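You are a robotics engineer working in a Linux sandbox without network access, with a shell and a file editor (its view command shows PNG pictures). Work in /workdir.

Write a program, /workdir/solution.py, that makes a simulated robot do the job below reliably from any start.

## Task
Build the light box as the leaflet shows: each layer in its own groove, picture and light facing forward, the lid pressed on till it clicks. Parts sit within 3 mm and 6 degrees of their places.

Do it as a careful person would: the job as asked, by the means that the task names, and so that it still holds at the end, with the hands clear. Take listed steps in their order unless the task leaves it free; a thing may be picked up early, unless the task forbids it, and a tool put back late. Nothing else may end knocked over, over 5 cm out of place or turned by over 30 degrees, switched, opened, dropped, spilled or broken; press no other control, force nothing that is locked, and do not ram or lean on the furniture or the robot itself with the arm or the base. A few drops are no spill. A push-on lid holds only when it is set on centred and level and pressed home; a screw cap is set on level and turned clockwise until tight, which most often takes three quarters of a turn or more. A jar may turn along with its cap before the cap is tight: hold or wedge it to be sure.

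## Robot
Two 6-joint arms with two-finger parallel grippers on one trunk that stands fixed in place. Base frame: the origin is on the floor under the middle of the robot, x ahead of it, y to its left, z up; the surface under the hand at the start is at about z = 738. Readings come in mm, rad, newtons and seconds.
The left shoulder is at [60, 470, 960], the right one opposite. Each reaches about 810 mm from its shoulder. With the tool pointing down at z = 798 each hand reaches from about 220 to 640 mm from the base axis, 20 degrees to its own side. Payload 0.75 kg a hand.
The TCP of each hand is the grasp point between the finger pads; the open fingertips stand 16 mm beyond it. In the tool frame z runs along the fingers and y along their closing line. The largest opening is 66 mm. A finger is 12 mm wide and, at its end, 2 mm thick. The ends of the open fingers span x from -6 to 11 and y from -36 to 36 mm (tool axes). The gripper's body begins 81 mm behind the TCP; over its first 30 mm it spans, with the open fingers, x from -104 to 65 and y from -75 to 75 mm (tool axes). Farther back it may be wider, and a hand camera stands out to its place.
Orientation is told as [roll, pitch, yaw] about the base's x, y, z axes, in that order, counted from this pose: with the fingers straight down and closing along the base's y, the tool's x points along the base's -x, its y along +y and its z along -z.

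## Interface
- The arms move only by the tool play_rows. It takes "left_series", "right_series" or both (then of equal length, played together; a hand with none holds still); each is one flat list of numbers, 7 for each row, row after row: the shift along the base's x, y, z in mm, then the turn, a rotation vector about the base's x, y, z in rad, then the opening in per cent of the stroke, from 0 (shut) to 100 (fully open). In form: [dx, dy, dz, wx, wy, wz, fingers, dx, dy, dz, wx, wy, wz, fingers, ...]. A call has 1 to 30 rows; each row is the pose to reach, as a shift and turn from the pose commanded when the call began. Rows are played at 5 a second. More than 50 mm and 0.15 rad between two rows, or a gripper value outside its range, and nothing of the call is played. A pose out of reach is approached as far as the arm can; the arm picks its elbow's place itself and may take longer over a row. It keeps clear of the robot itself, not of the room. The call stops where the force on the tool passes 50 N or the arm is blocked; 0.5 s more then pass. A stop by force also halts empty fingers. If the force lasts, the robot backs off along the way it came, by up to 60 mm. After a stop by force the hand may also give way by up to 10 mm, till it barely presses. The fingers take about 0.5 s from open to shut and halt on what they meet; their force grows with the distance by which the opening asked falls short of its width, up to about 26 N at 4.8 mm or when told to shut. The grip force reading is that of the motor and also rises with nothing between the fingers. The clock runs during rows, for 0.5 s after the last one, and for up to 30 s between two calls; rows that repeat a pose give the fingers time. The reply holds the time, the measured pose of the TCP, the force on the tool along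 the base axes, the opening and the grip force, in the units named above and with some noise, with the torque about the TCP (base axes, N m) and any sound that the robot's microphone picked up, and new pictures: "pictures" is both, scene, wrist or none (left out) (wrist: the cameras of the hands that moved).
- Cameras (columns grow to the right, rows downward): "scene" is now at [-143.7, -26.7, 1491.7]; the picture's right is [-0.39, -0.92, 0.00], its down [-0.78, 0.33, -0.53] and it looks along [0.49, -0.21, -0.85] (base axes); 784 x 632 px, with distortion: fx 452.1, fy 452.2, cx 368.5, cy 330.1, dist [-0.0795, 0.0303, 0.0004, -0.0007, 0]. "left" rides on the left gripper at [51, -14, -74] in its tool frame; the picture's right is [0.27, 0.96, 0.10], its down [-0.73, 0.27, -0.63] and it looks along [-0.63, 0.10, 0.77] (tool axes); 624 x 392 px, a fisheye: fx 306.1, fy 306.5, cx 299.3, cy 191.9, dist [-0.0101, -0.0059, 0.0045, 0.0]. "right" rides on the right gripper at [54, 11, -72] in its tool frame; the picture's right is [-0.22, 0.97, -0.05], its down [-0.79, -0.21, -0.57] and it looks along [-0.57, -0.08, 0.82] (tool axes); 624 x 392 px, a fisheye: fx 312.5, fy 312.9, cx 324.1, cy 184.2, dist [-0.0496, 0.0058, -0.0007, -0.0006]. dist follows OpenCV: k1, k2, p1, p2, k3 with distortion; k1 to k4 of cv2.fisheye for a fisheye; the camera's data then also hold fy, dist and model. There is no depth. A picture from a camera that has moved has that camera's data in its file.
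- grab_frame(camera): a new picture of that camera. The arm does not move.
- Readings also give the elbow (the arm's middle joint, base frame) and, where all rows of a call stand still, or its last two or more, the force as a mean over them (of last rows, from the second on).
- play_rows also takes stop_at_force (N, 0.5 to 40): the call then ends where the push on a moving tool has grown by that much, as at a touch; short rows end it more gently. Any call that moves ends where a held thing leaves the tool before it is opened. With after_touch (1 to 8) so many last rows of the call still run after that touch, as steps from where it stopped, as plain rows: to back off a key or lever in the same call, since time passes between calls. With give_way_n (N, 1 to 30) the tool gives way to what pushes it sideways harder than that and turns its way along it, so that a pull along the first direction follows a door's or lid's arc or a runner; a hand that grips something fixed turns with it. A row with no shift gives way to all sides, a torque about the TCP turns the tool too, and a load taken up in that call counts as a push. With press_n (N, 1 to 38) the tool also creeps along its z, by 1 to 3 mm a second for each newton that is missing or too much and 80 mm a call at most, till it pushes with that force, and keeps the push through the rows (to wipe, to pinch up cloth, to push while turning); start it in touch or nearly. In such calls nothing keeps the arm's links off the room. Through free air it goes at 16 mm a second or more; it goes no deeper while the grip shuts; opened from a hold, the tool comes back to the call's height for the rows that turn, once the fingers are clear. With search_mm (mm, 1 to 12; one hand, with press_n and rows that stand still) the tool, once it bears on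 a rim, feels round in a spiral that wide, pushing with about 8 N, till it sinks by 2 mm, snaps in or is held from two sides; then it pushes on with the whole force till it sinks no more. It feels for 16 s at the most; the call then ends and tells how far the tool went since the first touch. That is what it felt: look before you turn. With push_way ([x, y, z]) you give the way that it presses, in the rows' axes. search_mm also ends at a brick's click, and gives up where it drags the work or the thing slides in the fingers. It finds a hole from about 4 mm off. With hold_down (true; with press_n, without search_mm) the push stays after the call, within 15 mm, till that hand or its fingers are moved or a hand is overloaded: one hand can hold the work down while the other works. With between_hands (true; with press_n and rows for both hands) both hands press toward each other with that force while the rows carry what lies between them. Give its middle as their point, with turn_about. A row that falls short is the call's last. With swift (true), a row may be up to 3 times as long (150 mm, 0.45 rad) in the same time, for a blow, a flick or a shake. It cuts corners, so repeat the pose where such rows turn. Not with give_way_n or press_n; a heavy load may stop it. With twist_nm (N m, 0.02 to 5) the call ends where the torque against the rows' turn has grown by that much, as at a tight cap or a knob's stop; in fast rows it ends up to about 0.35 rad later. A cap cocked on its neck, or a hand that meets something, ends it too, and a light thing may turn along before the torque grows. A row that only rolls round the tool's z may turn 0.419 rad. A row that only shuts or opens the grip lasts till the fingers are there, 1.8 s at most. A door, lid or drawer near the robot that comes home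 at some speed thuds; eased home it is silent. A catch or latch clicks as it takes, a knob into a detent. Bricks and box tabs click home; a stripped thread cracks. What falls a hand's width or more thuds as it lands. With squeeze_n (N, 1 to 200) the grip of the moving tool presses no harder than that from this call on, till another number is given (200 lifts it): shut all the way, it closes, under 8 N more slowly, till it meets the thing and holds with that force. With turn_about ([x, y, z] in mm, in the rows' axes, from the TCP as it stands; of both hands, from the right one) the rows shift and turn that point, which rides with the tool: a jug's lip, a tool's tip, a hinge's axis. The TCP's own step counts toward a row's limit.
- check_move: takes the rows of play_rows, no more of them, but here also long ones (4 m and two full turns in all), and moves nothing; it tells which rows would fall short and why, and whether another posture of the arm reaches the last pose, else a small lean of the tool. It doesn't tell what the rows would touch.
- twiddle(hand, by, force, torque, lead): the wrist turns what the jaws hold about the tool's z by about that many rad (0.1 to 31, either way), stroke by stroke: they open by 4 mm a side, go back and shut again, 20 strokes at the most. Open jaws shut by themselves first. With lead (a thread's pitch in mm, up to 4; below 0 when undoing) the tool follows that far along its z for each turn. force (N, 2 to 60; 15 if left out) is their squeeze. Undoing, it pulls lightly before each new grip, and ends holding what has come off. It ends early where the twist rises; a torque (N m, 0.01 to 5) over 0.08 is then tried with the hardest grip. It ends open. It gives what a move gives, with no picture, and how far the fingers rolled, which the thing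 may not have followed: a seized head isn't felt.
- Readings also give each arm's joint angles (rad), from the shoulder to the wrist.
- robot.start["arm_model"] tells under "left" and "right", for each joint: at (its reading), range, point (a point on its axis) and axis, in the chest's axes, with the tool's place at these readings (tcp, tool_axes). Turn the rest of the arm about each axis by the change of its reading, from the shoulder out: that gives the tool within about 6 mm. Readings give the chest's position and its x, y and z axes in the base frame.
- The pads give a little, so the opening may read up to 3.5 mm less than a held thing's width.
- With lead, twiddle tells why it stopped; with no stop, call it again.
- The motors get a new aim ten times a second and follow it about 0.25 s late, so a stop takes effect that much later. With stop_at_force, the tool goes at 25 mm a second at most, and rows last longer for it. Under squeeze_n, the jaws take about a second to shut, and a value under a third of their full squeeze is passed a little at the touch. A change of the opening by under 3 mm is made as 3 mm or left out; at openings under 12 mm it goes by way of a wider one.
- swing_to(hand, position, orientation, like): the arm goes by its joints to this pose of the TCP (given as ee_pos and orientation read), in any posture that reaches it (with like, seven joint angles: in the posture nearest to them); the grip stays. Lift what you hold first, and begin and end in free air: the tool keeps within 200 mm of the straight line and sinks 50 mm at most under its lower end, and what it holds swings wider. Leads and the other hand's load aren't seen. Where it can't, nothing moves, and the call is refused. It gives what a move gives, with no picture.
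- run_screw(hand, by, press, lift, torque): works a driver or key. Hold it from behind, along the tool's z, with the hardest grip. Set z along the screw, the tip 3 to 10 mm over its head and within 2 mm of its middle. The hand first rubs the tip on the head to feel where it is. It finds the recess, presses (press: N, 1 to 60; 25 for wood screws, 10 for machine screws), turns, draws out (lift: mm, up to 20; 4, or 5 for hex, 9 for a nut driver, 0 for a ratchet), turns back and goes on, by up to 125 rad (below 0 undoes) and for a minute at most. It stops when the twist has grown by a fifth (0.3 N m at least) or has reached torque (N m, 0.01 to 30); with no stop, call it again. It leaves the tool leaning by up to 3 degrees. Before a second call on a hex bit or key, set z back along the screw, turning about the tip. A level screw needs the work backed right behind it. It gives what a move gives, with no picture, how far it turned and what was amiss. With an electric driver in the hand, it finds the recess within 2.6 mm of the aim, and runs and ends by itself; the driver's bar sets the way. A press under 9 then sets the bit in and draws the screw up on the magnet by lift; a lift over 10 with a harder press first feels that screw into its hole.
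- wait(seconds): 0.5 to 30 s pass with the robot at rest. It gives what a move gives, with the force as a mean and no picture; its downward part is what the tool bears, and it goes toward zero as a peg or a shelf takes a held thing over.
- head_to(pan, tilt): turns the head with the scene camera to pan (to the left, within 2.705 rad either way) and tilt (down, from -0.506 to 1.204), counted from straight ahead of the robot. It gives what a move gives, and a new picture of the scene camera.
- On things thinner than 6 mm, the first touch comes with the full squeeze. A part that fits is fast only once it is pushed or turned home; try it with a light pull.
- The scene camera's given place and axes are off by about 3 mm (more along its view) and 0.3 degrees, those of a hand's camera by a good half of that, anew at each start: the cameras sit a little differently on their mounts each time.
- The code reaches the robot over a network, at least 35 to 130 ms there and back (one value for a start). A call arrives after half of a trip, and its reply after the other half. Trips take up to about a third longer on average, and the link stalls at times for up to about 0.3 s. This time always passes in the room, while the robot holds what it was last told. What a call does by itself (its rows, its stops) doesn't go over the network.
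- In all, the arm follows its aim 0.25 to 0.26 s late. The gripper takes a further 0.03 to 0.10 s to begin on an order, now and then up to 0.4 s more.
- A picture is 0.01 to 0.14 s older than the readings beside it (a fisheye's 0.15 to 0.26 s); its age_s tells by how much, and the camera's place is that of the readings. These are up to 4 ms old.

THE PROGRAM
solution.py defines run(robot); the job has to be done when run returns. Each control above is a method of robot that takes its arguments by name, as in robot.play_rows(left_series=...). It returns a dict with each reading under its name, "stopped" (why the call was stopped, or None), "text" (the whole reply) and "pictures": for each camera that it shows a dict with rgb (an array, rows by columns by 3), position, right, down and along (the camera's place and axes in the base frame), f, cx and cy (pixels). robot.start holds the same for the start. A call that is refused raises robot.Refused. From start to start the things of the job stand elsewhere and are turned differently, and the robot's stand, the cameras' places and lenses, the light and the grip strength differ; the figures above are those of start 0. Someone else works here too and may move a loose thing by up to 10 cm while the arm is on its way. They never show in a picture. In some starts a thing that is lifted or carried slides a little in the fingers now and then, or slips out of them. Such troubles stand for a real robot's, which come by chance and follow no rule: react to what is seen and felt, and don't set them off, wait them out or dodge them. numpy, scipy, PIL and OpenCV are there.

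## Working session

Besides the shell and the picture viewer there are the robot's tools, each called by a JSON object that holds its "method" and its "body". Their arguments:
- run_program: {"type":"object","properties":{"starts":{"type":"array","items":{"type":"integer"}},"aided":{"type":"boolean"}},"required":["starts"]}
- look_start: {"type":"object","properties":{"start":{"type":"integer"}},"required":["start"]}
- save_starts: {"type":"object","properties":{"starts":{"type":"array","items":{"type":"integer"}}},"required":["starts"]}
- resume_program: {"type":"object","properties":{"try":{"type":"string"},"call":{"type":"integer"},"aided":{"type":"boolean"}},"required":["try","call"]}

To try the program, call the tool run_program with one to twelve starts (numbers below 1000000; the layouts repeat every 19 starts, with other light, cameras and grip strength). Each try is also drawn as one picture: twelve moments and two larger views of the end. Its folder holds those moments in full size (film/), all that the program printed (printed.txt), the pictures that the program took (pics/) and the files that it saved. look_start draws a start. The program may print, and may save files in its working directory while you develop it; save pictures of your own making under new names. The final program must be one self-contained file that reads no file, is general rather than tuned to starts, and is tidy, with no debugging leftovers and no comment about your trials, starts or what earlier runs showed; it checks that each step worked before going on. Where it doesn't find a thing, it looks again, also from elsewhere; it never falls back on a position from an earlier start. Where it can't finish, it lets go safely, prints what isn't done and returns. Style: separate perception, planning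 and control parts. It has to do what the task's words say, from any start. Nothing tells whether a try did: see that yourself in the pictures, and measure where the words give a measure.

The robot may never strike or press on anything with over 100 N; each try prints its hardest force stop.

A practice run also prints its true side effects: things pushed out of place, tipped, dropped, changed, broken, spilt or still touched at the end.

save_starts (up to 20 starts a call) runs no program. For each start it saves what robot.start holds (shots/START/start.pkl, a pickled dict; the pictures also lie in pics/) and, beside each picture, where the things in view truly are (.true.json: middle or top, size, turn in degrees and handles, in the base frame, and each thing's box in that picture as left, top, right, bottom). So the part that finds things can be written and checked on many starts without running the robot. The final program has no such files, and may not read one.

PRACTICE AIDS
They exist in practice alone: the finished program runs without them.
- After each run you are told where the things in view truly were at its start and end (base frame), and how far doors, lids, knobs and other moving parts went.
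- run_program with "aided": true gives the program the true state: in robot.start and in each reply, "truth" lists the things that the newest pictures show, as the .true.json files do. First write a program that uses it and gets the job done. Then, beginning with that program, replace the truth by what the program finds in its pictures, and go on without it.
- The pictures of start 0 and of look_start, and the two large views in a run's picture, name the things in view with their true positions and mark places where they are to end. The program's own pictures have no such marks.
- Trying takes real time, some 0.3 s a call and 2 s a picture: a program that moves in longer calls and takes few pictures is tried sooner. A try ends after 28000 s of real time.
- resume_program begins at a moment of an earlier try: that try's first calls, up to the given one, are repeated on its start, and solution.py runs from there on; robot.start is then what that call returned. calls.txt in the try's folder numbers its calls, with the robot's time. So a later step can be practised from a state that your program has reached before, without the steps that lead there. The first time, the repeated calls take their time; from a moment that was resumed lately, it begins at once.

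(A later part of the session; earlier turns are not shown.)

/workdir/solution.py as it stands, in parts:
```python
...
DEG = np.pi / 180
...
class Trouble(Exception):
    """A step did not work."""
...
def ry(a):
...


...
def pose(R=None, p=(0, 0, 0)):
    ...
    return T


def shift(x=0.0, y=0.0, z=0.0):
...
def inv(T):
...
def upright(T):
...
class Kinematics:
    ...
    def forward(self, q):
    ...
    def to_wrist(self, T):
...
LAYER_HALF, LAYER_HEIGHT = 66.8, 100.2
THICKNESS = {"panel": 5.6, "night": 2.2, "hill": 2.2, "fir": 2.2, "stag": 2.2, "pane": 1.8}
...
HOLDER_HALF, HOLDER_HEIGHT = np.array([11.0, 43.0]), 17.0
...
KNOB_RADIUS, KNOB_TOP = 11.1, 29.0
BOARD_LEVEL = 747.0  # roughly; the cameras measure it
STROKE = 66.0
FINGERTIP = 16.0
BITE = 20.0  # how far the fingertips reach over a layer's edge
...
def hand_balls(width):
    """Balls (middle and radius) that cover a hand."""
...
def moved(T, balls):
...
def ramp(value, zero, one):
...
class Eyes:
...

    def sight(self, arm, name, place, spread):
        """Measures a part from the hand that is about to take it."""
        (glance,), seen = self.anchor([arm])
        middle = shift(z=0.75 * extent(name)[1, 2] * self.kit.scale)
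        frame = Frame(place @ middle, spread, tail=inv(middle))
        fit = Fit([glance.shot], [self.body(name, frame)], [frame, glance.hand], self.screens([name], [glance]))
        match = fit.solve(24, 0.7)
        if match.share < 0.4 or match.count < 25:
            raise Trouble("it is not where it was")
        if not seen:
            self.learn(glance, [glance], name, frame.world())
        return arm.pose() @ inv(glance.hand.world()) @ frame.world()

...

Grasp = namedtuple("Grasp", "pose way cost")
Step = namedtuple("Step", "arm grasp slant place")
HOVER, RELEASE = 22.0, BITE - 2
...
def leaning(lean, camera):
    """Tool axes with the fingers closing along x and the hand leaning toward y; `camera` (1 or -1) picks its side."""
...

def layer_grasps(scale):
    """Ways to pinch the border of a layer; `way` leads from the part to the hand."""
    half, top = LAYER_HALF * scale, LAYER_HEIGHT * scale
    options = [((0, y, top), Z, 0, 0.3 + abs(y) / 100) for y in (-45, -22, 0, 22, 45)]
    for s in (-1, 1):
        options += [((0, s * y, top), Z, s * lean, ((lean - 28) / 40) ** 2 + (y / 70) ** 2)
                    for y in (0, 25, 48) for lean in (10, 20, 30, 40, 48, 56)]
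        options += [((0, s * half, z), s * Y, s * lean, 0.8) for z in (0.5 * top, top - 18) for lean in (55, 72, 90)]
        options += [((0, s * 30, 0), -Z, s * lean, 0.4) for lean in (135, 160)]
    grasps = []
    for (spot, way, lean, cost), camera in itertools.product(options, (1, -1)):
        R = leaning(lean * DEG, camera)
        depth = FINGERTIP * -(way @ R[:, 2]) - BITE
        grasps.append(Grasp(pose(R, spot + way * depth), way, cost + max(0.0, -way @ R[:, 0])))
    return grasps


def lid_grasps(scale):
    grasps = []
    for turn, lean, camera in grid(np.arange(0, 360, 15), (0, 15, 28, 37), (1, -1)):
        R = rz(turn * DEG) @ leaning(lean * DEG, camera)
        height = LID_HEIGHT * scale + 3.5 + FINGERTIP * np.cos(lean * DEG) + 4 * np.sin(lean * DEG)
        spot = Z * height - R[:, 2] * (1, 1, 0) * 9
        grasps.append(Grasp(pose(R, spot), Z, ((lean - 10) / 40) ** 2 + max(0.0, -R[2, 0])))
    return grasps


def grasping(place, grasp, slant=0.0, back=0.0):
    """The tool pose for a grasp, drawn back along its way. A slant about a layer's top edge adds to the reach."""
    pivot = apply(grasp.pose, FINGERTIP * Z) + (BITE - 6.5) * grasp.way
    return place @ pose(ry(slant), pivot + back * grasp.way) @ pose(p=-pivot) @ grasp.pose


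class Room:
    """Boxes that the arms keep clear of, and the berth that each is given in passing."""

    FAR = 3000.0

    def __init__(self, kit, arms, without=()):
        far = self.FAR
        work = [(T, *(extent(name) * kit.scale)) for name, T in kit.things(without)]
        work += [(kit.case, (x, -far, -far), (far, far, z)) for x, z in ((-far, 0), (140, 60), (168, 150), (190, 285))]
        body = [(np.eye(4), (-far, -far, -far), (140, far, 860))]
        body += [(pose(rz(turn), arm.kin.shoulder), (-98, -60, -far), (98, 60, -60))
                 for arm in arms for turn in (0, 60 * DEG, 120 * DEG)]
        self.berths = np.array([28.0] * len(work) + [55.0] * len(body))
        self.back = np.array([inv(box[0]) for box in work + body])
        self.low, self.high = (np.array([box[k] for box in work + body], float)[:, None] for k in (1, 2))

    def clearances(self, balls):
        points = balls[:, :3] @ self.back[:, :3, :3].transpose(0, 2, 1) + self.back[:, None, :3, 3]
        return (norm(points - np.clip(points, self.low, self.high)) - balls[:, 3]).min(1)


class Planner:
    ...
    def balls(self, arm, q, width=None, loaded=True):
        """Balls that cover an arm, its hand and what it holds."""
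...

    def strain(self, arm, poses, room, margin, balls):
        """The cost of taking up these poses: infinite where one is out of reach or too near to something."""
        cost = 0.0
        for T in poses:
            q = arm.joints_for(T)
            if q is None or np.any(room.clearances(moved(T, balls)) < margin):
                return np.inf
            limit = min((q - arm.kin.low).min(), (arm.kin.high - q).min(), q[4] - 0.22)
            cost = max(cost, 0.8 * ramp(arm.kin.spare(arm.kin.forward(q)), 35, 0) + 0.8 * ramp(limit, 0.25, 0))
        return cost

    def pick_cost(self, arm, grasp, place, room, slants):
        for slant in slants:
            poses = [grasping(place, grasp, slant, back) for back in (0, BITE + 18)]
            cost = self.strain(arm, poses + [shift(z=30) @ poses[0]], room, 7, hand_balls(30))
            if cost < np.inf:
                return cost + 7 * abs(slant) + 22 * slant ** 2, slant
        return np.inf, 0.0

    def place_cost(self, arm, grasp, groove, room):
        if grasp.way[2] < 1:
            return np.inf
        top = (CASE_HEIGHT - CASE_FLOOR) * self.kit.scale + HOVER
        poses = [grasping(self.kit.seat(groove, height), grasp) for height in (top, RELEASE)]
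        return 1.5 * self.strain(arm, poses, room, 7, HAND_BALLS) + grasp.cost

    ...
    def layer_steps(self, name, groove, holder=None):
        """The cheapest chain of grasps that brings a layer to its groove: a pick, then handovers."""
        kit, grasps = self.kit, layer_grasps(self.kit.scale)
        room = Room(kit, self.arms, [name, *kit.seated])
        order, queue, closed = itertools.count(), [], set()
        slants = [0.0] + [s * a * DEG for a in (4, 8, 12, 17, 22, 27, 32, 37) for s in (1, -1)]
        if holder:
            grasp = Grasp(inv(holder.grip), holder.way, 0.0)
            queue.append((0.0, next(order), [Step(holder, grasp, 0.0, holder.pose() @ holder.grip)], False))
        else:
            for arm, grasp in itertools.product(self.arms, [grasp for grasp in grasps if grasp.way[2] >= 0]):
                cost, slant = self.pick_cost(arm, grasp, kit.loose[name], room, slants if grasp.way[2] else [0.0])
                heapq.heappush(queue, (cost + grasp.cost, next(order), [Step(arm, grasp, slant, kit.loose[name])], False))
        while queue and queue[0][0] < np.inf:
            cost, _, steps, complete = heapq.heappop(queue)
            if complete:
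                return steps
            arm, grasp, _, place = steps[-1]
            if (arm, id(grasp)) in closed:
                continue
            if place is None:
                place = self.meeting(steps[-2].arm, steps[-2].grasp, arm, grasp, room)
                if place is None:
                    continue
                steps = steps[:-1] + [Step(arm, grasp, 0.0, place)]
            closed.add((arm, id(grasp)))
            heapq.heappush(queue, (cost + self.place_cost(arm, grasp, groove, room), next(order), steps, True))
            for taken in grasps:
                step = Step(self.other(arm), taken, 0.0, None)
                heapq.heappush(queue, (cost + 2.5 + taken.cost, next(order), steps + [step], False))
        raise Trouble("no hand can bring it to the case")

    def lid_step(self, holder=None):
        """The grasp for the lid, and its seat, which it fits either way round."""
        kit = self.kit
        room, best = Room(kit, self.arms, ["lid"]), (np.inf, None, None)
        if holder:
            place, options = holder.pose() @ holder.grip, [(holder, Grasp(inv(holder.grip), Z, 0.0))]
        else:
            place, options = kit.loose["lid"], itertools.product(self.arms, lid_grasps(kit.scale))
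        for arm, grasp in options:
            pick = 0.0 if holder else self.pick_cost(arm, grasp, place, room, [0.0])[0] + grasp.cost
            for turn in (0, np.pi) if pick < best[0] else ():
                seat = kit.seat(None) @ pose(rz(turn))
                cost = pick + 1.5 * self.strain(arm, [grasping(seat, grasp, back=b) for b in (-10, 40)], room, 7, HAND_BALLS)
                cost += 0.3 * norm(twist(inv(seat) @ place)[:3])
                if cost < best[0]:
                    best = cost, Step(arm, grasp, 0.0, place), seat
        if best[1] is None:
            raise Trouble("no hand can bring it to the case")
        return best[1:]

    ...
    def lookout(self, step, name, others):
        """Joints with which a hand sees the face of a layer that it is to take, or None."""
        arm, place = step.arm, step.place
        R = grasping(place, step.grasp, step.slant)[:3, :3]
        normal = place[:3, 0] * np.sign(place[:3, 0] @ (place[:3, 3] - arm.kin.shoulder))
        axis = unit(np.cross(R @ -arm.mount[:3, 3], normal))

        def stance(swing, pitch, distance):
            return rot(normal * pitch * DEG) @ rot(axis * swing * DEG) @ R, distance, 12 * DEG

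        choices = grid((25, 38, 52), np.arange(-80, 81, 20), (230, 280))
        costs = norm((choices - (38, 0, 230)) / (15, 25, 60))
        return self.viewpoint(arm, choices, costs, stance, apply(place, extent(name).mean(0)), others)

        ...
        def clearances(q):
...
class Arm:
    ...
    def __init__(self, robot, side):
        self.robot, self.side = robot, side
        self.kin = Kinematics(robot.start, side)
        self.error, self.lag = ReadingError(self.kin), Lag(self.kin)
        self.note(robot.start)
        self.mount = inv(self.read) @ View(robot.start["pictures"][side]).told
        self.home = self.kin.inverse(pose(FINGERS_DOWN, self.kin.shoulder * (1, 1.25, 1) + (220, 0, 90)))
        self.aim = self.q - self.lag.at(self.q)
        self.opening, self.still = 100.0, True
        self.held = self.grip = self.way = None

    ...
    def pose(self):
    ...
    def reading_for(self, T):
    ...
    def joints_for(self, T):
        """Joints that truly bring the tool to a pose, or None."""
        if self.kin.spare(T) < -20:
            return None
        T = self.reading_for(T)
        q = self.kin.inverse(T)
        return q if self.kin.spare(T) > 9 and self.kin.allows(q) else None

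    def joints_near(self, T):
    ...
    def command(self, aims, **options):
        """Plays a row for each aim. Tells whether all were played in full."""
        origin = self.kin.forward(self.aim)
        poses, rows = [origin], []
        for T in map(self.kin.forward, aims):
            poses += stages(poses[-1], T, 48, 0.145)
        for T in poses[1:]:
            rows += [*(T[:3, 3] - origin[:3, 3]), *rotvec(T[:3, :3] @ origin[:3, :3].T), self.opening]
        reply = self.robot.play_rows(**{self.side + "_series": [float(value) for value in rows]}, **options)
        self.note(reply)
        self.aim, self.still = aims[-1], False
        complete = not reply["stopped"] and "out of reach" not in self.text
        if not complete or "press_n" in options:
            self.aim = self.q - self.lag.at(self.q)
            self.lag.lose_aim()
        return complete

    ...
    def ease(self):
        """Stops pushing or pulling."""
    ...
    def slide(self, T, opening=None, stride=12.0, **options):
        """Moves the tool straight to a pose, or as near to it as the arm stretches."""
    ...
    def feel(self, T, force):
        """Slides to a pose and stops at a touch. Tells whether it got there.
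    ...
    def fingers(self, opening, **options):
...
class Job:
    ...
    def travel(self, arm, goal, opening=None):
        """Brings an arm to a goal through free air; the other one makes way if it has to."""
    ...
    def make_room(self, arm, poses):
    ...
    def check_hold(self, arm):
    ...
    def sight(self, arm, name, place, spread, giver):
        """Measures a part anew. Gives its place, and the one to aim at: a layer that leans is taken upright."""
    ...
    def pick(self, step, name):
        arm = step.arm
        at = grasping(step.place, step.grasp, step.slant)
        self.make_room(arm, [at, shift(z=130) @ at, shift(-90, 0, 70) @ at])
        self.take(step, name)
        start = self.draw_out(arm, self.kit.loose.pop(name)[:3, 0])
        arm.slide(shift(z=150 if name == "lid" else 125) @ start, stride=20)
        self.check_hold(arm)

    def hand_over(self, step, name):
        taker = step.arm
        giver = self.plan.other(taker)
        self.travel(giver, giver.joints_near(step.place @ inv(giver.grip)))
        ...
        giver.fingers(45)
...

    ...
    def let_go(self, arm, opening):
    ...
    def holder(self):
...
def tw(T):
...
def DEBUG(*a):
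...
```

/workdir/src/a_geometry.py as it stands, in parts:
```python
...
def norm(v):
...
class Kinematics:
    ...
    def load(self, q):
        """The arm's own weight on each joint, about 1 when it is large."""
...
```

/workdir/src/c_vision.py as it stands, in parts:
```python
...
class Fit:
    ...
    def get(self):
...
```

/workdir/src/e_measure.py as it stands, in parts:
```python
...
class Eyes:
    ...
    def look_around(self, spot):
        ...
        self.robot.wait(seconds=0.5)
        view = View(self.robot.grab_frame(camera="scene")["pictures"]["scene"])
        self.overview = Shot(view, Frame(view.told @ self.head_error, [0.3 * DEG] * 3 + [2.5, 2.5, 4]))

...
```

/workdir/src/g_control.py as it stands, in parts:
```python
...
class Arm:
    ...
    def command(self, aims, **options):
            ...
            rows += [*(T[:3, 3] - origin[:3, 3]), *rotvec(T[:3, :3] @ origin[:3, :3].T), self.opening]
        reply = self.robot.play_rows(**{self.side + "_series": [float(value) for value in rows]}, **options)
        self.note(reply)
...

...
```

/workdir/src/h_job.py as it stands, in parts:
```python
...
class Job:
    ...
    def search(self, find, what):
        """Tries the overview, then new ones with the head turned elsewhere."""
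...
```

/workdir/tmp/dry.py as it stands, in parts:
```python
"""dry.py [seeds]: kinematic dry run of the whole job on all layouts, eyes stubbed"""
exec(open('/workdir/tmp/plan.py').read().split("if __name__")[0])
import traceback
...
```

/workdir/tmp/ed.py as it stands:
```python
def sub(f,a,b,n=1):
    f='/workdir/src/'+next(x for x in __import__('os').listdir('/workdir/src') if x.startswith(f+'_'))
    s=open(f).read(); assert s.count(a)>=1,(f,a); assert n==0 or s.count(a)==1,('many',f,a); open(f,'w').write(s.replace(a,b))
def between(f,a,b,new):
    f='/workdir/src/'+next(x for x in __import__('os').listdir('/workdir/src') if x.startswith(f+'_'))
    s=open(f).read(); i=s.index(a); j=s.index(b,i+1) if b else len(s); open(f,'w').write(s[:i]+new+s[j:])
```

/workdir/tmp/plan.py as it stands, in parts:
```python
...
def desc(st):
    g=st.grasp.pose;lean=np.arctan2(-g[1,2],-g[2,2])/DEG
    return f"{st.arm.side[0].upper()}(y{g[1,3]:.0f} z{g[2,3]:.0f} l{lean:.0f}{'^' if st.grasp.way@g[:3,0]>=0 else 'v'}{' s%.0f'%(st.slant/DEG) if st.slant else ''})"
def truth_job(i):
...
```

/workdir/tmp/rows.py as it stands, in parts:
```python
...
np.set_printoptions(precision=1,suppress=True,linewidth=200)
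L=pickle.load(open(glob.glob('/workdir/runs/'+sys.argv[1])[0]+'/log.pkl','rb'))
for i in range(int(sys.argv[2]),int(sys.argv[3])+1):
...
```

{"method": "run_program", "body": {"starts": [20,22,23,25,26,28,29,30,31,34,36,70], "aided": true}}

```text
start 20: the program ran to its end; ended at 540 s after 330 calls; force stops 0; side effects: none; picture: runs/014_start20/film.png
truly, at the start (base frame, mm): fir tree layer middle [375.0, 102.0, 803.0], turned -89.0 degrees; light panel middle [564.0, 140.0, 803.0], turned 93.0 degrees; stag layer middle [473.0, 218.0, 803.0], turned -89.0 degrees; hill layer middle [585.0, -257.0, 803.0], turned -89.0 degrees; clear pane middle [382.0, -260.0, 803.0], turned -89.0 degrees; night sky layer middle [482.0, -372.0, 803.0], turned -89.0 degrees; light box lid middle [383.0, -75.0, 767.0], turned 91.0 degrees; light box case middle [508.0, -77.0, 808.0], turned -89.0 degrees; grey project board middle [465.0, -78.0, 757.0], turned -89.0 degrees
truly, at the end (base frame, mm): fir tree layer middle [505.0, -68.0, 815.0], turned -91.0 degrees; stag layer middle [493.0, -68.0, 815.0], turned -91.0 degrees; hill layer middle [516.0, -68.0, 815.0], turned -91.0 degrees; clear pane middle [481.0, -67.0, 815.0], turned -91.0 degrees; light box lid middle [511.0, -71.0, 875.0], turned 89.0 degrees; top plate middle [517.0, 687.0, 766.0], turned -89.0 degrees; pressure block middle [600.0, 675.0, 764.0], turned -63.0 degrees
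The light box is built.
calls 331 pics 82 real 739 cpu 21

start 22: the program ran to its end; ended at 259 s after 177 calls; force stops 0; side effects: none; picture: runs/014_start22/film.png
truly, at the start (base frame, mm): fir tree layer middle [420.0, 3.0, 800.0], turned -96.0 degrees; light panel middle [621.0, 19.0, 800.0], turned 84.0 degrees; stag layer middle [525.0, 104.0, 800.0], turned -96.0 degrees; hill layer middle [581.0, -369.0, 800.0], turned -96.0 degrees; clear pane middle [380.0, -347.0, 800.0], turned -96.0 degrees; night sky layer middle [468.0, -469.0, 800.0], turned -96.0 degrees; light box lid middle [382.0, -189.0, 765.0], turned 91.0 degrees; light box case middle [524.0, -186.0, 805.0], turned -96.0 degrees; grey project board middle [483.0, -181.0, 755.0], turned -96.0 degrees; hand wheel middle [631.0, 717.0, 779.0], turned 174.0 degrees; top plate middle [626.0, 570.0, 765.0], turned -96.0 degrees; press parts board middle [700.0, 625.0, 760.0], turned -96.0 degrees
truly, at the end (base frame, mm): fir tree layer middle [405.0, -8.0, 800.0], turned -96.0 degrees; light panel middle [614.0, 52.0, 800.0], turned 84.0 degrees; stag layer middle [518.0, 92.0, 800.0], turned -96.0 degrees; hill layer middle [564.0, -381.0, 800.0], turned -96.0 degrees; clear pane middle [368.0, -360.0, 800.0], turned -96.0 degrees; night sky layer middle [454.0, -482.0, 800.0], turned -96.0 degrees; light box lid middle [369.0, -202.0, 765.0], turned 91.0 degrees; light box case middle [511.0, -199.0, 805.0], turned -96.0 degrees; blue t-shirt middle [835.0, 72.0, 774.0], its own corners (two of the hem, then the upper outer ends) [[756.0, 76.0, 744.0], [828.0, 77.0, 744.0], [873.0, -31.0, 744.0], [789.0, 154.0, 744.0]], the middle of its top edge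 [916.0, 41.0, 748.0], 21% lying open; grey project board middle [470.0, -194.0, 755.0], turned -96.0 degrees; light box leaflet middle [794.0, -253.0, 867.0], turned -100.0 degrees
Not done: panel, night, hill, fir, stag, pane, lid (panel: it binds in its holder)
calls 178 pics 22 real 391 cpu 15

start 23: the program ran to its end; ended at 499 s after 313 calls; force stops 0; side effects: none; picture: runs/014_start23/film.png
truly, at the start (base frame, mm): fir tree layer middle [352.0, 166.0, 794.0], turned -83.0 degrees; light panel middle [534.0, 229.0, 794.0], turned 101.0 degrees; stag layer middle [441.0, 296.0, 794.0], turned -83.0 degrees; hill layer middle [606.0, -182.0, 794.0], turned -83.0 degrees; clear pane middle [398.0, -207.0, 794.0], turned -83.0 degrees; night sky layer middle [511.0, -313.0, 794.0], turned -83.0 degrees; light box lid middle [359.0, 32.0, 757.0], turned -167.0 degrees; light box case middle [508.0, -5.0, 800.0], turned -83.0 degrees; grey project board middle [464.0, -10.0, 746.0], turned -83.0 degrees
truly, at the end (base frame, mm): fir tree layer middle [502.0, -3.0, 804.0], turned -84.0 degrees; stag layer middle [491.0, -4.0, 804.0], turned -84.0 degrees; hill layer middle [514.0, -2.0, 804.0], turned -84.0 degrees; clear pane middle [479.0, -6.0, 804.0], turned -84.0 degrees; night sky layer middle [526.0, -1.0, 804.0], turned -84.0 degrees; light box lid middle [510.0, -2.0, 866.0], turned -84.0 degrees; top plate middle [407.0, 718.0, 755.0], turned -98.0 degrees; pressure block middle [482.0, 671.0, 753.0], turned -98.0 degrees; foil roll middle [557.0, 698.0, 766.0], turned 172.0 degrees; press parts board middle [482.0, 771.0, 751.0], turned -98.0 degrees
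The light box is built.
calls 314 pics 78 real 713 cpu 21

start 25: the program ran to its end; ended at 536 s after 322 calls; force stops 0; side effects: none; picture: runs/014_start25/film.png
truly, at the start (base frame, mm): fir tree layer middle [351.0, 100.0, 799.0], turned -104.0 degrees; light panel middle [561.0, 89.0, 799.0], turned 77.0 degrees; stag layer middle [474.0, 188.0, 799.0], turned -103.0 degrees; hill layer middle [466.0, -301.0, 799.0], turned -103.0 degrees; clear pane middle [269.0, -254.0, 799.0], turned -103.0 degrees; night sky layer middle [337.0, -388.0, 799.0], turned -103.0 degrees; light box lid middle [312.0, -86.0, 763.0], turned -98.0 degrees; light box case middle [436.0, -107.0, 804.0], turned -103.0 degrees; top plate middle [629.0, 629.0, 762.0], turned -103.0 degrees; hand wheel middle [654.0, 777.0, 777.0], turned 166.0 degrees; grey project board middle [394.0, -97.0, 753.0], turned -103.0 degrees; press parts board middle [712.0, 676.0, 758.0], turned -103.0 degrees
truly, at the end (base frame, mm): fir tree layer middle [429.0, -105.0, 808.0], turned -103.0 degrees; stag layer middle [417.0, -103.0, 808.0], turned -103.0 degrees; hill layer middle [440.0, -107.0, 808.0], turned -103.0 degrees; clear pane middle [406.0, -100.0, 808.0], turned -103.0 degrees; light box lid middle [435.0, -106.0, 868.0], turned -103.0 degrees
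The light box is built.
calls 323 pics 78 real 749 cpu 21

start 26: the program ran to its end; ended at 555 s after 334 calls; force stops 0; side effects: none; picture: runs/014_start26/film.png
truly, at the start (base frame, mm): fir tree layer middle [368.0, 13.0, 805.0], turned -103.0 degrees; light panel middle [578.0, 2.0, 805.0], turned 76.0 degrees; stag layer middle [494.0, 102.0, 805.0], turned -103.0 degrees; hill layer middle [484.0, -395.0, 805.0], turned -104.0 degrees; clear pane middle [278.0, -345.0, 805.0], turned -104.0 degrees; night sky layer middle [354.0, -483.0, 805.0], turned -104.0 degrees; light box lid middle [325.0, -157.0, 769.0], turned 72.0 degrees; light box case middle [450.0, -197.0, 811.0], turned -104.0 degrees; grey project board middle [407.0, -186.0, 759.0], turned -104.0 degrees
truly, at the end (base frame, mm): fir tree layer middle [443.0, -196.0, 815.0], turned -103.0 degrees; stag layer middle [432.0, -193.0, 815.0], turned -103.0 degrees; hill layer middle [455.0, -198.0, 815.0], turned -103.0 degrees; clear pane middle [420.0, -190.0, 815.0], turned -103.0 degrees; light box lid middle [450.0, -197.0, 876.0], turned 77.0 degrees
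The light box is built.
calls 335 pics 80 real 754 cpu 20

start 28: the program ran to its end; ended at 597 s after 355 calls; force stops 0; side effects: none; picture: runs/014_start28/film.png
truly, at the start (base frame, mm): fir tree layer middle [349.0, 70.0, 794.0], turned -87.0 degrees; light panel middle [552.0, 116.0, 794.0], turned 92.0 degrees; stag layer middle [444.0, 187.0, 794.0], turned -88.0 degrees; hill layer middle [567.0, -281.0, 794.0], turned -88.0 degrees; clear pane middle [366.0, -290.0, 794.0], turned -88.0 degrees; night sky layer middle [469.0, -399.0, 794.0], turned -88.0 degrees; light box lid middle [348.0, -110.0, 759.0], turned 92.0 degrees; light box case middle [485.0, -105.0, 800.0], turned -88.0 degrees; grey project board middle [443.0, -106.0, 749.0], turned -88.0 degrees
truly, at the end (base frame, mm): fir tree layer middle [479.0, -105.0, 804.0], turned -88.0 degrees; stag layer middle [467.0, -105.0, 804.0], turned -88.0 degrees; hill layer middle [491.0, -104.0, 804.0], turned -88.0 degrees; clear pane middle [456.0, -106.0, 804.0], turned -88.0 degrees; light box lid middle [486.0, -105.0, 863.0], turned 92.0 degrees; top plate middle [471.0, 656.0, 758.0], turned -88.0 degrees; hand wheel middle [454.0, 806.0, 774.0], turned -178.0 degrees; pressure block middle [551.0, 650.0, 757.0], turned -83.0 degrees; press parts board middle [539.0, 723.0, 754.0], turned -88.0 degrees
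The light box is built.
calls 356 pics 87 real 804 cpu 25

start 29: the program ran to its end; ended at 538 s after 342 calls; force stops 0; side effects: none; picture: runs/014_start29/film.png
truly, at the start (base frame, mm): fir tree layer middle [351.0, 33.0, 796.0], turned -97.0 degrees; light panel middle [566.0, 45.0, 796.0], turned 83.0 degrees; stag layer middle [467.0, 136.0, 796.0], turned -97.0 degrees; hill layer middle [512.0, -362.0, 796.0], turned -97.0 degrees; clear pane middle [307.0, -335.0, 796.0], turned -97.0 degrees; night sky layer middle [390.0, -464.0, 796.0], turned -97.0 degrees; light box lid middle [347.0, -152.0, 760.0], turned 79.0 degrees; light box case middle [460.0, -168.0, 802.0], turned -97.0 degrees; grey project board middle [416.0, -162.0, 750.0], turned -97.0 degrees
truly, at the end (base frame, mm): fir tree layer middle [453.0, -167.0, 806.0], turned -97.0 degrees; stag layer middle [441.0, -166.0, 806.0], turned -97.0 degrees; hill layer middle [465.0, -168.0, 806.0], turned -97.0 degrees; clear pane middle [429.0, -164.0, 806.0], turned -97.0 degrees; light box lid middle [460.0, -168.0, 867.0], turned 83.0 degrees; hand wheel middle [584.0, 732.0, 773.0], turned 173.0 degrees; top plate middle [605.0, 644.0, 755.0], turned -111.0 degrees
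The light box is built.
calls 343 pics 88 real 734 cpu 23

start 30: the program ran to its end; ended at 467 s after 299 calls; force stops 0; side effects: none; picture: runs/014_start30/film.png
truly, at the start (base frame, mm): fir tree layer middle [335.0, -22.0, 792.0], turned -93.0 degrees; light panel middle [539.0, 4.0, 792.0], turned 87.0 degrees; stag layer middle [441.0, 85.0, 792.0], turned -93.0 degrees; hill layer middle [517.0, -394.0, 792.0], turned -94.0 degrees; clear pane middle [310.0, -382.0, 792.0], turned -93.0 degrees; night sky layer middle [407.0, -502.0, 792.0], turned -93.0 degrees; light box lid middle [296.0, -203.0, 756.0], turned 88.0 degrees; light box case middle [450.0, -210.0, 798.0], turned -93.0 degrees; grey project board middle [408.0, -207.0, 746.0], turned -93.0 degrees
truly, at the end (base frame, mm): fir tree layer middle [444.0, -209.0, 801.0], turned -94.0 degrees; stag layer middle [434.0, -209.0, 801.0], turned -94.0 degrees; hill layer middle [456.0, -210.0, 801.0], turned -93.0 degrees; clear pane middle [422.0, -208.0, 801.0], turned -94.0 degrees; light box lid middle [451.0, -210.0, 861.0], turned 87.0 degrees; top plate middle [520.0, 555.0, 754.0], turned -93.0 degrees; hand wheel middle [519.0, 689.0, 767.0], turned 177.0 degrees; pressure block middle [592.0, 553.0, 752.0], turned -56.0 degrees; press parts board middle [586.0, 609.0, 750.0], turned -93.0 degrees
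The light box is built.
calls 300 pics 76 real 630 cpu 18

start 31: the program ran to its end; ended at 506 s after 326 calls; force stops 0; side effects: none; picture: runs/014_start31/film.png
truly, at the start (base frame, mm): fir tree layer middle [367.0, -48.0, 792.0], turned -105.0 degrees; light panel middle [575.0, -63.0, 792.0], turned 75.0 degrees; stag layer middle [494.0, 38.0, 792.0], turned -105.0 degrees; hill layer middle [474.0, -454.0, 792.0], turned -105.0 degrees; clear pane middle [274.0, -401.0, 792.0], turned -105.0 degrees; night sky layer middle [343.0, -539.0, 792.0], turned -105.0 degrees; light box lid middle [325.0, -211.0, 756.0], turned 92.0 degrees; hand wheel middle [689.0, 610.0, 767.0], turned 165.0 degrees; light box case middle [445.0, -257.0, 798.0], turned -105.0 degrees; top plate middle [664.0, 479.0, 753.0], turned -105.0 degrees; grey project board middle [403.0, -246.0, 746.0], turned -105.0 degrees; press parts board middle [738.0, 519.0, 749.0], turned -105.0 degrees; black thumb nut middle [767.0, 585.0, 748.0], turned -105.0 degrees; pressure block middle [725.0, 401.0, 752.0], turned -65.0 degrees
truly, at the end (base frame, mm): fir tree layer middle [438.0, -256.0, 802.0], turned -104.0 degrees; stag layer middle [426.0, -253.0, 802.0], turned -105.0 degrees; hill layer middle [449.0, -259.0, 802.0], turned -104.0 degrees; clear pane middle [415.0, -250.0, 802.0], turned -105.0 degrees; light box lid middle [444.0, -258.0, 862.0], turned 75.0 degrees; light box leaflet middle [653.0, -478.0, 871.0], turned -105.0 degrees; light box case middle [444.0, -258.0, 798.0], turned -105.0 degrees
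The light box is built.
calls 327 pics 84 real 713 cpu 21

start 34: the program ran to its end; ended at 567 s after 343 calls; force stops 0; side effects: none; picture: runs/014_start34/film.png
truly, at the start (base frame, mm): fir tree layer middle [382.0, 61.0, 803.0], turned -104.0 degrees; light panel middle [584.0, 49.0, 803.0], turned 76.0 degrees; stag layer middle [501.0, 147.0, 803.0], turned -104.0 degrees; hill layer middle [490.0, -333.0, 803.0], turned -104.0 degrees; clear pane middle [294.0, -283.0, 803.0], turned -104.0 degrees; night sky layer middle [363.0, -417.0, 803.0], turned -104.0 degrees; light box lid middle [336.0, -115.0, 768.0], turned 84.0 degrees; light box case middle [459.0, -142.0, 809.0], turned -104.0 degrees; grey project board middle [418.0, -131.0, 758.0], turned -104.0 degrees; top plate middle [671.0, 596.0, 766.0], turned -104.0 degrees; hand wheel middle [695.0, 730.0, 779.0], turned 168.0 degrees; light box leaflet middle [674.0, -363.0, 878.0], turned -108.0 degrees
truly, at the end (base frame, mm): fir tree layer middle [453.0, -140.0, 812.0], turned -104.0 degrees; stag layer middle [442.0, -137.0, 812.0], turned -104.0 degrees; hill layer middle [464.0, -142.0, 812.0], turned -104.0 degrees; clear pane middle [431.0, -134.0, 812.0], turned -104.0 degrees; light box lid middle [460.0, -141.0, 871.0], turned 76.0 degrees
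The light box is built.
calls 344 pics 82 real 745 cpu 20

start 36: the program ran to its end; ended at 523 s after 310 calls; force stops 0; side effects: none; picture: runs/014_start36/film.png
truly, at the start (base frame, mm): fir tree layer middle [326.0, 4.0, 797.0], turned -104.0 degrees; light panel middle [520.0, -5.0, 797.0], turned 79.0 degrees; stag layer middle [454.0, 94.0, 797.0], turned -103.0 degrees; hill layer middle [444.0, -406.0, 797.0], turned -104.0 degrees; clear pane middle [237.0, -357.0, 797.0], turned -103.0 degrees; night sky layer middle [313.0, -496.0, 797.0], turned -103.0 degrees; light box lid middle [284.0, -171.0, 760.0], turned 81.0 degrees; light box leaflet middle [654.0, -395.0, 869.0], turned -104.0 degrees; light box case middle [410.0, -207.0, 803.0], turned -103.0 degrees; grey project board middle [367.0, -197.0, 750.0], turned -103.0 degrees
truly, at the end (base frame, mm): fir tree layer middle [403.0, -206.0, 806.0], turned -103.0 degrees; stag layer middle [391.0, -203.0, 806.0], turned -103.0 degrees; hill layer middle [414.0, -209.0, 806.0], turned -103.0 degrees; clear pane middle [379.0, -201.0, 806.0], turned -103.0 degrees; light box lid middle [409.0, -207.0, 868.0], turned 77.0 degrees; top plate middle [604.0, 530.0, 759.0], turned -103.0 degrees
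The light box is built.
calls 311 pics 78 real 699 cpu 20

start 70: the program ran to its end; ended at 557 s after 375 calls; force stops 0; side effects: none; picture: runs/014_start70/film.png
truly, at the start (base frame, mm): fir tree layer middle [417.0, 181.0, 806.0], turned -80.0 degrees; light panel middle [620.0, 256.0, 806.0], turned 100.0 degrees; stag layer middle [500.0, 316.0, 806.0], turned -80.0 degrees; hill layer middle [692.0, -157.0, 806.0], turned -80.0 degrees; clear pane middle [478.0, -188.0, 806.0], turned -80.0 degrees; night sky layer middle [605.0, -294.0, 806.0], turned -80.0 degrees; light box lid middle [430.0, -4.0, 768.0], turned 77.0 degrees; light box case middle [580.0, 16.0, 812.0], turned -80.0 degrees; grey project board middle [535.0, 9.0, 758.0], turned -80.0 degrees
truly, at the end (base frame, mm): fir tree layer middle [580.0, 13.0, 816.0], turned -80.0 degrees; stag layer middle [568.0, 10.0, 816.0], turned -80.0 degrees; hill layer middle [592.0, 15.0, 816.0], turned -80.0 degrees; clear pane middle [556.0, 9.0, 816.0], turned -80.0 degrees; light box lid middle [587.0, 13.0, 878.0], turned 100.0 degrees; top plate middle [474.0, 779.0, 764.0], turned -80.0 degrees; pressure block middle [555.0, 782.0, 763.0], turned -32.0 degrees; hand wheel middle [444.0, 905.0, 777.0], turned -170.0 degrees; press parts board middle [524.0, 844.0, 760.0], turned -80.0 degrees
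The light box is built.
calls 376 pics 91 real 825 cpu 26
```

```bash
cd /workdir
cat > tmp/audit.py <<'E'
"""audit.py RUNGLOB: troubles, board moves, seated offsets"""
import sys,glob,pickle,re,numpy as np
for rn in sorted(glob.glob('/workdir/runs/'+sys.argv[1])):
    N=open(rn+'/notes.txt').read().split('\n');out=[]
    for l in N:
        if re.search('TROUBLE|no way|\d stopped|left the tool|thud|out of reach|blocked|50 N|leaflet|tamp',l): out.append(re.sub(' +',' ',l.replace('play_rows ',''))[:120])
    z=[l.split('[')[-1].strip(' ]').split()[-1] for l in N if ' seated ' in l]
    miss=sum(' miss ' in l for l in N);pr=[l.split()[2] for l in N if ' pressed ' in l];sn=[l.split()[0] for l in N if 'snap' in l]
    L=pickle.load(open(rn+'/log.pkl','rb'));last=None;mv=[]
    for i,l in enumerate(L):
        if l[0] not in('grab_frame','start'): continue
        for o in l[2].get('truth') or []:
            if o['name']=='light box case':
                c=np.array(o['centre'])
                if last is not None and np.linalg.norm(c-last)>2.3: mv.append(f'{li}-{i}:{np.round(c-last).astype(int).tolist()}')
                last=c;li=i
    print(rn.split('start')[1],'z',*z,'miss',miss,'press',*pr,'snap',*sn,'moved',*mv)
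    for o in out[:int(sys.argv[2]) if len(sys.argv)>2 else 6]: print('    ',o)
E
python3 tmp/audit.py '014_*'; grep -v 'force on the tool changed' runs/014_start22/notes.txt | cut -c1-150 | head -60
```

```text
20 z -0.1 -0.6 0.1 0.1 0.3 0.8 0.6 miss 16 press 14 24 snap #318 moved
22 z miss 0 press snap moved 41-71:[-5, -4, 0] 80-110:[-7, -7, 0]
     #60 TROUBLE panel it binds in its holder
     #99 TROUBLE panel it binds in its holder
     #138 TROUBLE panel it binds in its holder
     #177 TROUBLE panel it binds in its holder
23 z -0. -1.1 0. 0.4 0.4 0.6 0.9 miss 14 press 14 24 snap #302 moved 300-307:[1, 3, 0]
25 z 0.1 -0.6 0.4 0.2 0.2 0.9 0.7 miss 14 press 14 24 snap #311 moved
26 z -0.1 -0.6 0.4 0.2 0.2 0.9 0.8 miss 14 press 14 snap #323 moved
28 z -0.1 -0.9 0.4 0.4 0.2 1.1 0.2 miss 16 press 14 24 snap #343 moved
     #41 TROUBLE panel the fingers met something
29 z 0.1 -0.7 0.3 0.3 0.2 0.8 0.9 miss 18 press 14 snap #331 moved
30 z -0. -0.9 0.2 0.7 0.2 1. 0.3 miss 14 press 14 snap #288 moved
31 z 0. -0.9 0.2 0.1 0.2 0.9 0.2 miss 18 press 14 snap #315 moved
34 z -0.3 -0.4 0.1 0.2 0.2 0.6 1. miss 15 press 14 snap #332 moved
36 z -0.5 -0.6 -0.2 -0. -0.1 0.8 0.6 miss 15 press 14 24 snap #299 moved
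70 z -0. -1.6 0.4 0.6 0.3 0.9 0.7 miss 16 press 14 24 snap #363 moved 178-189:[4, 1, 0] 361-368:[4, -4, 0]
#27 survey 6
#27 plan panel R(y25 z88 l48v s22)L(y-30 z9 l-135^)R(y0 z91 l-30^)
#41 centre [-0.   0.3 -0.2 -0.2  0.4  0.1]
#43 drawn 0.7 [-1.  -0.7  0.4] [  0.7   5.5 -13.3] 9.9
#46 drawn 3 [-0.3  2.3  0.1] [ 16.9  12.5 -10.2] 9.6
#49 drawn -2 [-4.1 -1.1  0.8] [ 36.4  25.  -14.7] 9.6
#52 drawn 5.5 [-2.8  3.5  1.6] [-7.5 -2.9  5.3] 9.6
#55 drawn -4.5 [-6.2  1.1  1.4] [ 10.6   9.  -15.2] 9.6
#60 TROUBLE panel it binds in its holder
#68 plan panel R(y48 z88 l48v s17)L(y-30 z9 l-135^)R(y0 z91 l-30^)
#80 centre [-0.1  0.1 -0.1 -1.   0.5 -0.5]
#82 drawn 0.7 [-1.3 -0.8  1.8] [  8.8   9.9 -13.5] 6.9
#85 drawn 3 [-0.8  1.9  0.7] [ 19.   15.2 -14.1] 6.9
#88 drawn -2 [-3.7 -0.9  0.5] [ 15.1  13.  -14.1] 6.9
#91 drawn 5.5 [-3.   5.1  0.3] [  2.7   7.  -13.6] 6.6
#94 drawn -4.5 [-7.1  0.8  0.6] [  6.6   6.  -13.8] 6.9
#99 TROUBLE panel it binds in its holder
#107 plan panel R(y48 z87 l56v s12)L(y-30 z9 l-135^)R(y0 z91 l-30^)
#118 centre [-0.2 -0.1  0.2 -1.3  1.4  0.9]
#120 drawn 0.7 [-2.4  0.1  0.2] [ 18.5  14.3 -14. ] 5.1
#123 drawn 3 [-1.9  2.6  0.1] [ 30.7  20.8 -14.2] 5.1
#126 drawn -2 [-5.2  0.6  0.5] [ 37.2  25.3 -14.6] 5.1
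#129 drawn 5.5 [-1.6  5.9  3.9] [ 24.2  17.7 -10.6] 5.4
#132 drawn -4.5 [-6.4  3.   9.1] [ 25.8  18.4 -13.2] 5.1
#133 drawn -4.5 [-6.8  1.  10. ] [  4.    5.1 -11. ] 4.8
#138 TROUBLE panel it binds in its holder
#146 plan panel R(y48 z87 l56^ s22)L(y-30 z9 l-135^)R(y0 z91 l-30^)
#158 centre [ 0.2  0.2  0.1 -0.6 -1.   0.1]
#160 drawn 0.7 [-2.8  0.1 -0.1] [ 26.3  18.3 -14.1] 8.7
#163 drawn 3 [-2.6  3.4  0.2] [ 16.5  14.3 -14.2] 8.4
#166 drawn -2 [-3.4 -1.1  1.6] [ 28.6  20.2 -15.2] 8.7
#169 drawn 5.5 [-2.3  4.6  1. ] [ 21.7  16.2 -13.9] 8.4
#172 drawn -4.5 [-4.2 -2.2  2.7] [  8.1   6.1 -14.4] 8.4
#177 TROUBLE panel it binds in its holder/workdir/tmp/audit.py:6: SyntaxWarning: invalid escape sequence '\d'
  if re.search('TROUBLE|no way|\d stopped|left the tool|thud|out of reach|blocked|50 N|leaflet|tamp',l): out.append(re.sub(' +',' ',l.replace('play_rows ',''))[:120])
```

```bash
cd /workdir && sed -i "s/re.search('TROUBLE/re.search(r'TROUBLE/" tmp/audit.py && python3 - <<'E'
exec(open('/workdir/tmp/ed.py').read())
sub('f','Grasp = namedtuple("Grasp", "pose way cost")','Grasp = namedtuple("Grasp", "pose way cost pivot", defaults=(0.0, np.zeros(3)))')
between('f',"def layer_grasps","def lid_grasps",'''def layer_grasps(scale):
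    """Ways to pinch the border of a layer; `way` leads from the part to the hand."""
    half, top = LAYER_HALF * scale, LAYER_HEIGHT * scale
    options = [((0, y, top), Z, 0, BITE, 0.3 + abs(y) / 100) for y in (-45, -22, 0, 22, 45)]
    for s in (-1, 1):
        options += [((0, s * y, top), Z, s * lean, BITE, ((lean - 28) / 40) ** 2 + (y / 70) ** 2)
                    for y in (0, 25, 48) for lean in (10, 20, 30, 40, 48, 56)]
        options += [((0, s * (half - 5), top), Z, s * lean, BITE - 5, 2.0) for lean in (40, 48, 54, 59, 64)]
        options += [((0, s * half, z), s * Y, s * lean, BITE, 0.8) for z in (0.5 * top, top - 18) for lean in (55, 72, 90)]
        options += [((0, s * 30, 0), -Z, s * lean, BITE, 0.4) for lean in (135, 160)]
    grasps = []
    for (spot, way, lean, bite, cost), camera in itertools.product(options, (1, -1)):
        R = leaning(lean * DEG, camera)
        depth = FINGERTIP * -(way @ R[:, 2]) - bite
        grasps.append(Grasp(pose(R, spot + way * depth), way, cost + max(0.0, -way @ R[:, 0]), spot - 7.5 * way))
    return grasps


''')
between('f',"def grasping","class Room",'''def grasping(place, grasp, slant=0.0, back=0.0):
    """The tool pose for a grasp, slanted about the part's top edge and drawn back along the grasp's way."""
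    return place @ pose(ry(slant), grasp.pivot + back * grasp.way) @ pose(p=-grasp.pivot) @ grasp.pose


def least_slant(arm, place, grasp):
    """How far a hand has to slant toward its shoulder to reach the top edge of a distant layer."""
    toward = np.sign(place[:3, 0] @ (arm.kin.shoulder - place[:3, 3]))
    for slant in toward * np.arange(41 if grasp.way[2] > 0 and grasp.pivot.any() else 0) * DEG:
        poses = [grasping(place, grasp, slant, back) for back in (0, HOLDER_HEIGHT)]
        if all(arm.kin.spare(T) > -20 and arm.kin.spare(arm.reading_for(T)) > 4.5 for T in poses):
            return slant
    return 0.0


''')
between('f',"    def strain(self","    def place_cost",'''    def strain(self, arm, poses, room, margin, balls):
        """The cost of taking up these poses: infinite where one is out of reach or too near to something."""
        cost = 0.0
        for T in poses:
            q = arm.joints_for(T)
            if q is None or np.any(room.clearances(moved(T, balls)) < margin):
                return np.inf
            spare = arm.kin.spare(arm.kin.forward(q))
            limit = min((q - arm.kin.low).min(), (arm.kin.high - q).min(), q[4] - 0.22)
            cost = max(cost, 0.8 * ramp(spare, 35, 0) + ramp(spare, 11, 4) + 0.8 * ramp(limit, 0.25, 0))
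        return cost

    def pick_cost(self, arm, grasp, place, room):
        slant = least_slant(arm, place, grasp)
        poses = [grasping(place, grasp, slant, back) for back in (0, HOLDER_HEIGHT if slant else BITE + 18)]
        strain = self.strain(arm, poses + [shift(z=HOLDER_HEIGHT) @ poses[0]], room, 7, hand_balls(30))
        return strain + grasp.cost + 14 * abs(slant) + 22 * slant ** 2

''')
sub('f','''                cost, slant = self.pick_cost(arm, grasp, kit.loose[name], room, slants if grasp.way[2] else [0.0])
                heapq.heappush(queue, (cost + grasp.cost, next(order), [Step(arm, grasp, slant, kit.loose[name])], False))
''','''                cost = self.pick_cost(arm, grasp, upright(kit.loose[name]), room)
                heapq.heappush(queue, (cost, next(order), [Step(arm, grasp, kit.loose[name])], False))
''')
sub('f','''        slants = [0.0] + [s * a * DEG for a in (4, 8, 12, 17, 22, 27, 32, 37) for s in (1, -1)]
''','')
sub('f','"arm grasp slant place"','"arm grasp place"')
sub('f','Grasp(inv(holder.grip), holder.way, 0.0)','Grasp(inv(holder.grip), holder.way)')
sub('f','Step(holder, grasp, 0.0, holder','Step(holder, grasp, holder')
sub('f','arm, grasp, _, place = steps[-1]','arm, grasp, place = steps[-1]')
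sub('f','Step(arm, grasp, 0.0, place)','Step(arm, grasp, place)',0)
sub('f','taken, 0.0, None)','taken, None)')
sub('f','Grasp(inv(holder.grip), Z, 0.0)','Grasp(inv(holder.grip), Z)')
sub('f','self.pick_cost(arm, grasp, place, room, [0.0])[0] + grasp.cost','self.pick_cost(arm, grasp, place, room)')
sub('f','''        arm, place = step.arm, step.place
        R = grasping(place, step.grasp, step.slant)[:3, :3]
''','''        arm, grasp, place = step
        R = grasping(place, grasp, least_slant(arm, place, grasp))[:3, :3]
''')
sub('g','self.kin.spare(T) > 9 and','self.kin.spare(T) > 4 and')
sub('h','''        at = grasping(step.place, step.grasp, step.slant)
''','''        at = grasping(step.place, step.grasp)
''')
between('h',"    def sight(self","    def hand_over",'''    def sight(self, step, name, spread, giver):
        """Measures a part anew, and gives the tool pose that takes it, with its slant. What leans is taken upright."""
        arm, grasp, _ = step
        if giver:
            place = self.eyes.sight(arm, name, giver.pose() @ giver.grip, spread)
            giver.grip = inv(giver.pose()) @ place
            return grasping(place, grasp), 0.0
        self.kit.loose[name] = self.eyes.sight(arm, name, self.kit.loose[name], spread)
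        place = upright(self.kit.loose[name])
        slant = least_slant(arm, place, grasp)
        return grasping(place, grasp, slant), slant

    def take(self, step, name, giver=None):
        """Looks at a part from aslant and from close by, and shuts the fingers on it. Gives the hand's slant."""
        arm, other, away = step.arm, self.plan.other(step.arm), step.place[:3, :3] @ step.grasp.way
        tool = grasping(step.place, step.grasp)
        spread = [4 * DEG, 1.5 * DEG, 1.5 * DEG, 4, 5, 5] if giver else [0.5 * DEG, 1.5 * DEG, 2 * DEG, 4, 4, 1.5]
        lookout = None if name == "lid" else self.plan.lookout(step, name, [self.plan.balls(other, other.q)])
        if lookout is not None:
            self.travel(arm, lookout, 100)
            tool, _ = self.sight(step, name, spread, giver)
            spread = [0.3 * DEG, 0.7 * DEG, 0.7 * DEG, 2, 1, 1]
        self.travel(arm, arm.joints_near(pose(p=(BITE + 40) * away) @ tool), 100)
        tool, slant = self.sight(step, name, spread, giver)
        opening = 70 if name == "lid" else 42 + 60 * abs(slant)
        arm.slide(pose(p=(BITE + 12) * away) @ tool, opening)
        arrived = arm.feel(tool, 10)
        for _ in range(3 if arrived and abs(slant) > 6 * DEG else 0):
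            tool, slant = self.sight(step, name, spread, giver)
            DEBUG("centre", slant / DEG, tw(inv(arm.pose()) @ tool))
            if abs((inv(arm.pose()) @ tool)[1, 3]) < 1.5:
                break
            arm.slide(tool)
        thickness = (2 * KNOB_RADIUS if name == "lid" else THICKNESS[name]) * self.kit.scale
        if arrived:
            arm.fingers(0)
        if not (arrived and max(0.4, thickness - 4) < arm.width < thickness + 3 + 25 * abs(slant)):
            arm.fingers(opening)
            arm.slide(pose(p=(BITE + 30) * away) @ tool)
            raise Trouble("the fingers missed it" if arrived else "the fingers met something")
        arm.held, arm.way, arm.grip = name, step.grasp.way, inv(step.grasp.pose)
        return slant

    def draw_out(self, arm, normal):
        """Lifts the held part clear of its holder, and tells whether it came.

        Where it binds, the arm eases off and tries farther out or in.
        """
        start, height = arm.pose(), 0.0
        outward = normal * np.sign(normal @ arm.kin.to_wrist(start))
        for aside, pull in ((0.7, 14), (3, 20), (-1, 14), (5, 26)):
            before = -np.inf
            while height > before + 3:
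                arm.slide(pose(p=aside * outward + (height + pull) * Z) @ start, stride=4, free=False)
                self.check_hold(arm)
                before, height = height, arm.pose()[2, 3] - start[2, 3]
                DEBUG("drawn", aside, arm.pose()[:3, 3] - start[:3, 3], arm.force, arm.width)
                if height > HOLDER_HEIGHT + 6:
                    return True
            arm.ease()
        return False

    def pick(self, step, name):
        """Takes a part and lifts it. Slanted fingers wedge a layer in its holder, so they hold it lightly there."""
        arm, tool = step.arm, grasping(step.place, step.grasp)
        self.make_room(arm, [tool, shift(z=130) @ tool, shift(-90, 0, 70) @ tool])
        slant = self.take(step, name)
        start = arm.pose()
        arm.squeeze = 10 if abs(slant) > 6 * DEG else FULL_SQUEEZE
        try:
            free = self.draw_out(arm, self.kit.loose.pop(name)[:3, 0])
        finally:
            arm.squeeze = FULL_SQUEEZE
        if not free:
            self.let_go(arm, 45)
            raise Trouble("it binds in its holder")
        arm.slide(shift(z=150 if name == "lid" else 125) @ start, stride=20)
        self.check_hold(arm)

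''')
sub('g','''[float(value) for value in rows]}, **options)''','''[float(value) for value in rows]},
                                     squeeze_n=self.squeeze, **options)''')
sub('g','''self.opening, self.still = 100.0, True''','''self.opening, self.squeeze, self.still = 100.0, FULL_SQUEEZE, True''')
sub('b','''STROKE = 66.0
''','''STROKE, FULL_SQUEEZE = 66.0, 200
''')
sub('z',"{' s%.0f'%(st.slant/DEG) if st.slant else ''}","{' s%.0f'%(sl/DEG) if (sl := least_slant(st.arm, st.place, st.grasp)) else ''}")
s=open('tmp/plan.py').read().replace("{' s%.0f'%(st.slant/DEG) if st.slant else ''}","{' s%.0f'%(sl/DEG) if (sl := least_slant(st.arm, st.place, st.grasp)) else ''}");open('tmp/plan.py','w').write(s)
E
python3 tmp/plan.py 2 3 8 13 14 16 18 | cut -c1-190; cp runs/014_start22/solution.py old/sol_014.py
```

```text
2 pa:L(y0 z96 l30^) ni:R(y-25 z95 l-40^)L(y25 z96 l30^) hi:R(y-48 z95 l-40^ s-6)L(y0 z96 l30^) fi:L(y0 z96 l30^) st:L(y0 z96 l30^) pa:L(y25 z95 l40^) lid l 15 1
3 pa:R(y60 z94 l40v s10)L(y-30 z9 l-135^)R(y0 z91 l-30^) ni:R(y0 z91 l-30^) hi:R(y0 z91 l-30^) fi:R(y0 z91 l-30^) st:R(y-25 z86 l-56^) pa:R(y0 z91 l-30^) lid r 15 1
8 pa:L(y0 z93 l-30^)R(y-30 z9 l-135^)L(y25 z88 l56^) ni:R(y-25 z88 l-56^) hi:R(y-25 z91 l-40^ s-1)L(y25 z89 l48^) fi:L(y25 z89 l48^) st:L(y25 z89 l48^) pa:R(y0 z89 l-48^) lid r 37 2
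13 pa:L(y0 z99 l-30^)R(y-30 z9 l-135^)L(y25 z94 l56^) ni:R(y-25 z99 l-30^)L(y25 z94 l56^) hi:R(y-48 z100 l-20^ s-27)L(y25 z94 l56^) fi:L(y25 z95 l48^) st:L(y25 z95 l48^) pa:L(y48 z94 l56^) l
14 pa:L(y0 z93 l-30^)R(y-30 z9 l-135^)L(y25 z91 l40^) ni:R(y-25 z88 l-56^) hi:R(y-48 z91 l-40^ s-3)L(y0 z91 l40^) fi:L(y0 z91 l40^) st:L(y0 z91 l40^) pa:R(y0 z89 l-48^) lid l 28 1
16 pa:L(y-48 z93 l-40^ s4)R(y0 z95 l30^)L(y-30 z9 l-135^)R(y-25 z92 l-48^) ni:R(y0 z92 l-48^) hi:R(y0 z93 l-40^) fi:R(y0 z93 l-40^) st:L(y25 z93 l40^)R(y-25 z95 l-30^) pa:R(y0 z95 l-30^) lid
18 pa:L(y0 z92 l-30^)R(y-30 z9 l-135^)L(y25 z87 l56^) ni:R(y0 z89 l-48^) hi:R(y0 z90 l-40^ s-5) fi:R(y0 z89 l-48^) st:L(y25 z89 l48^) pa:R(y0 z90 l-40^) lid r 28 2
```

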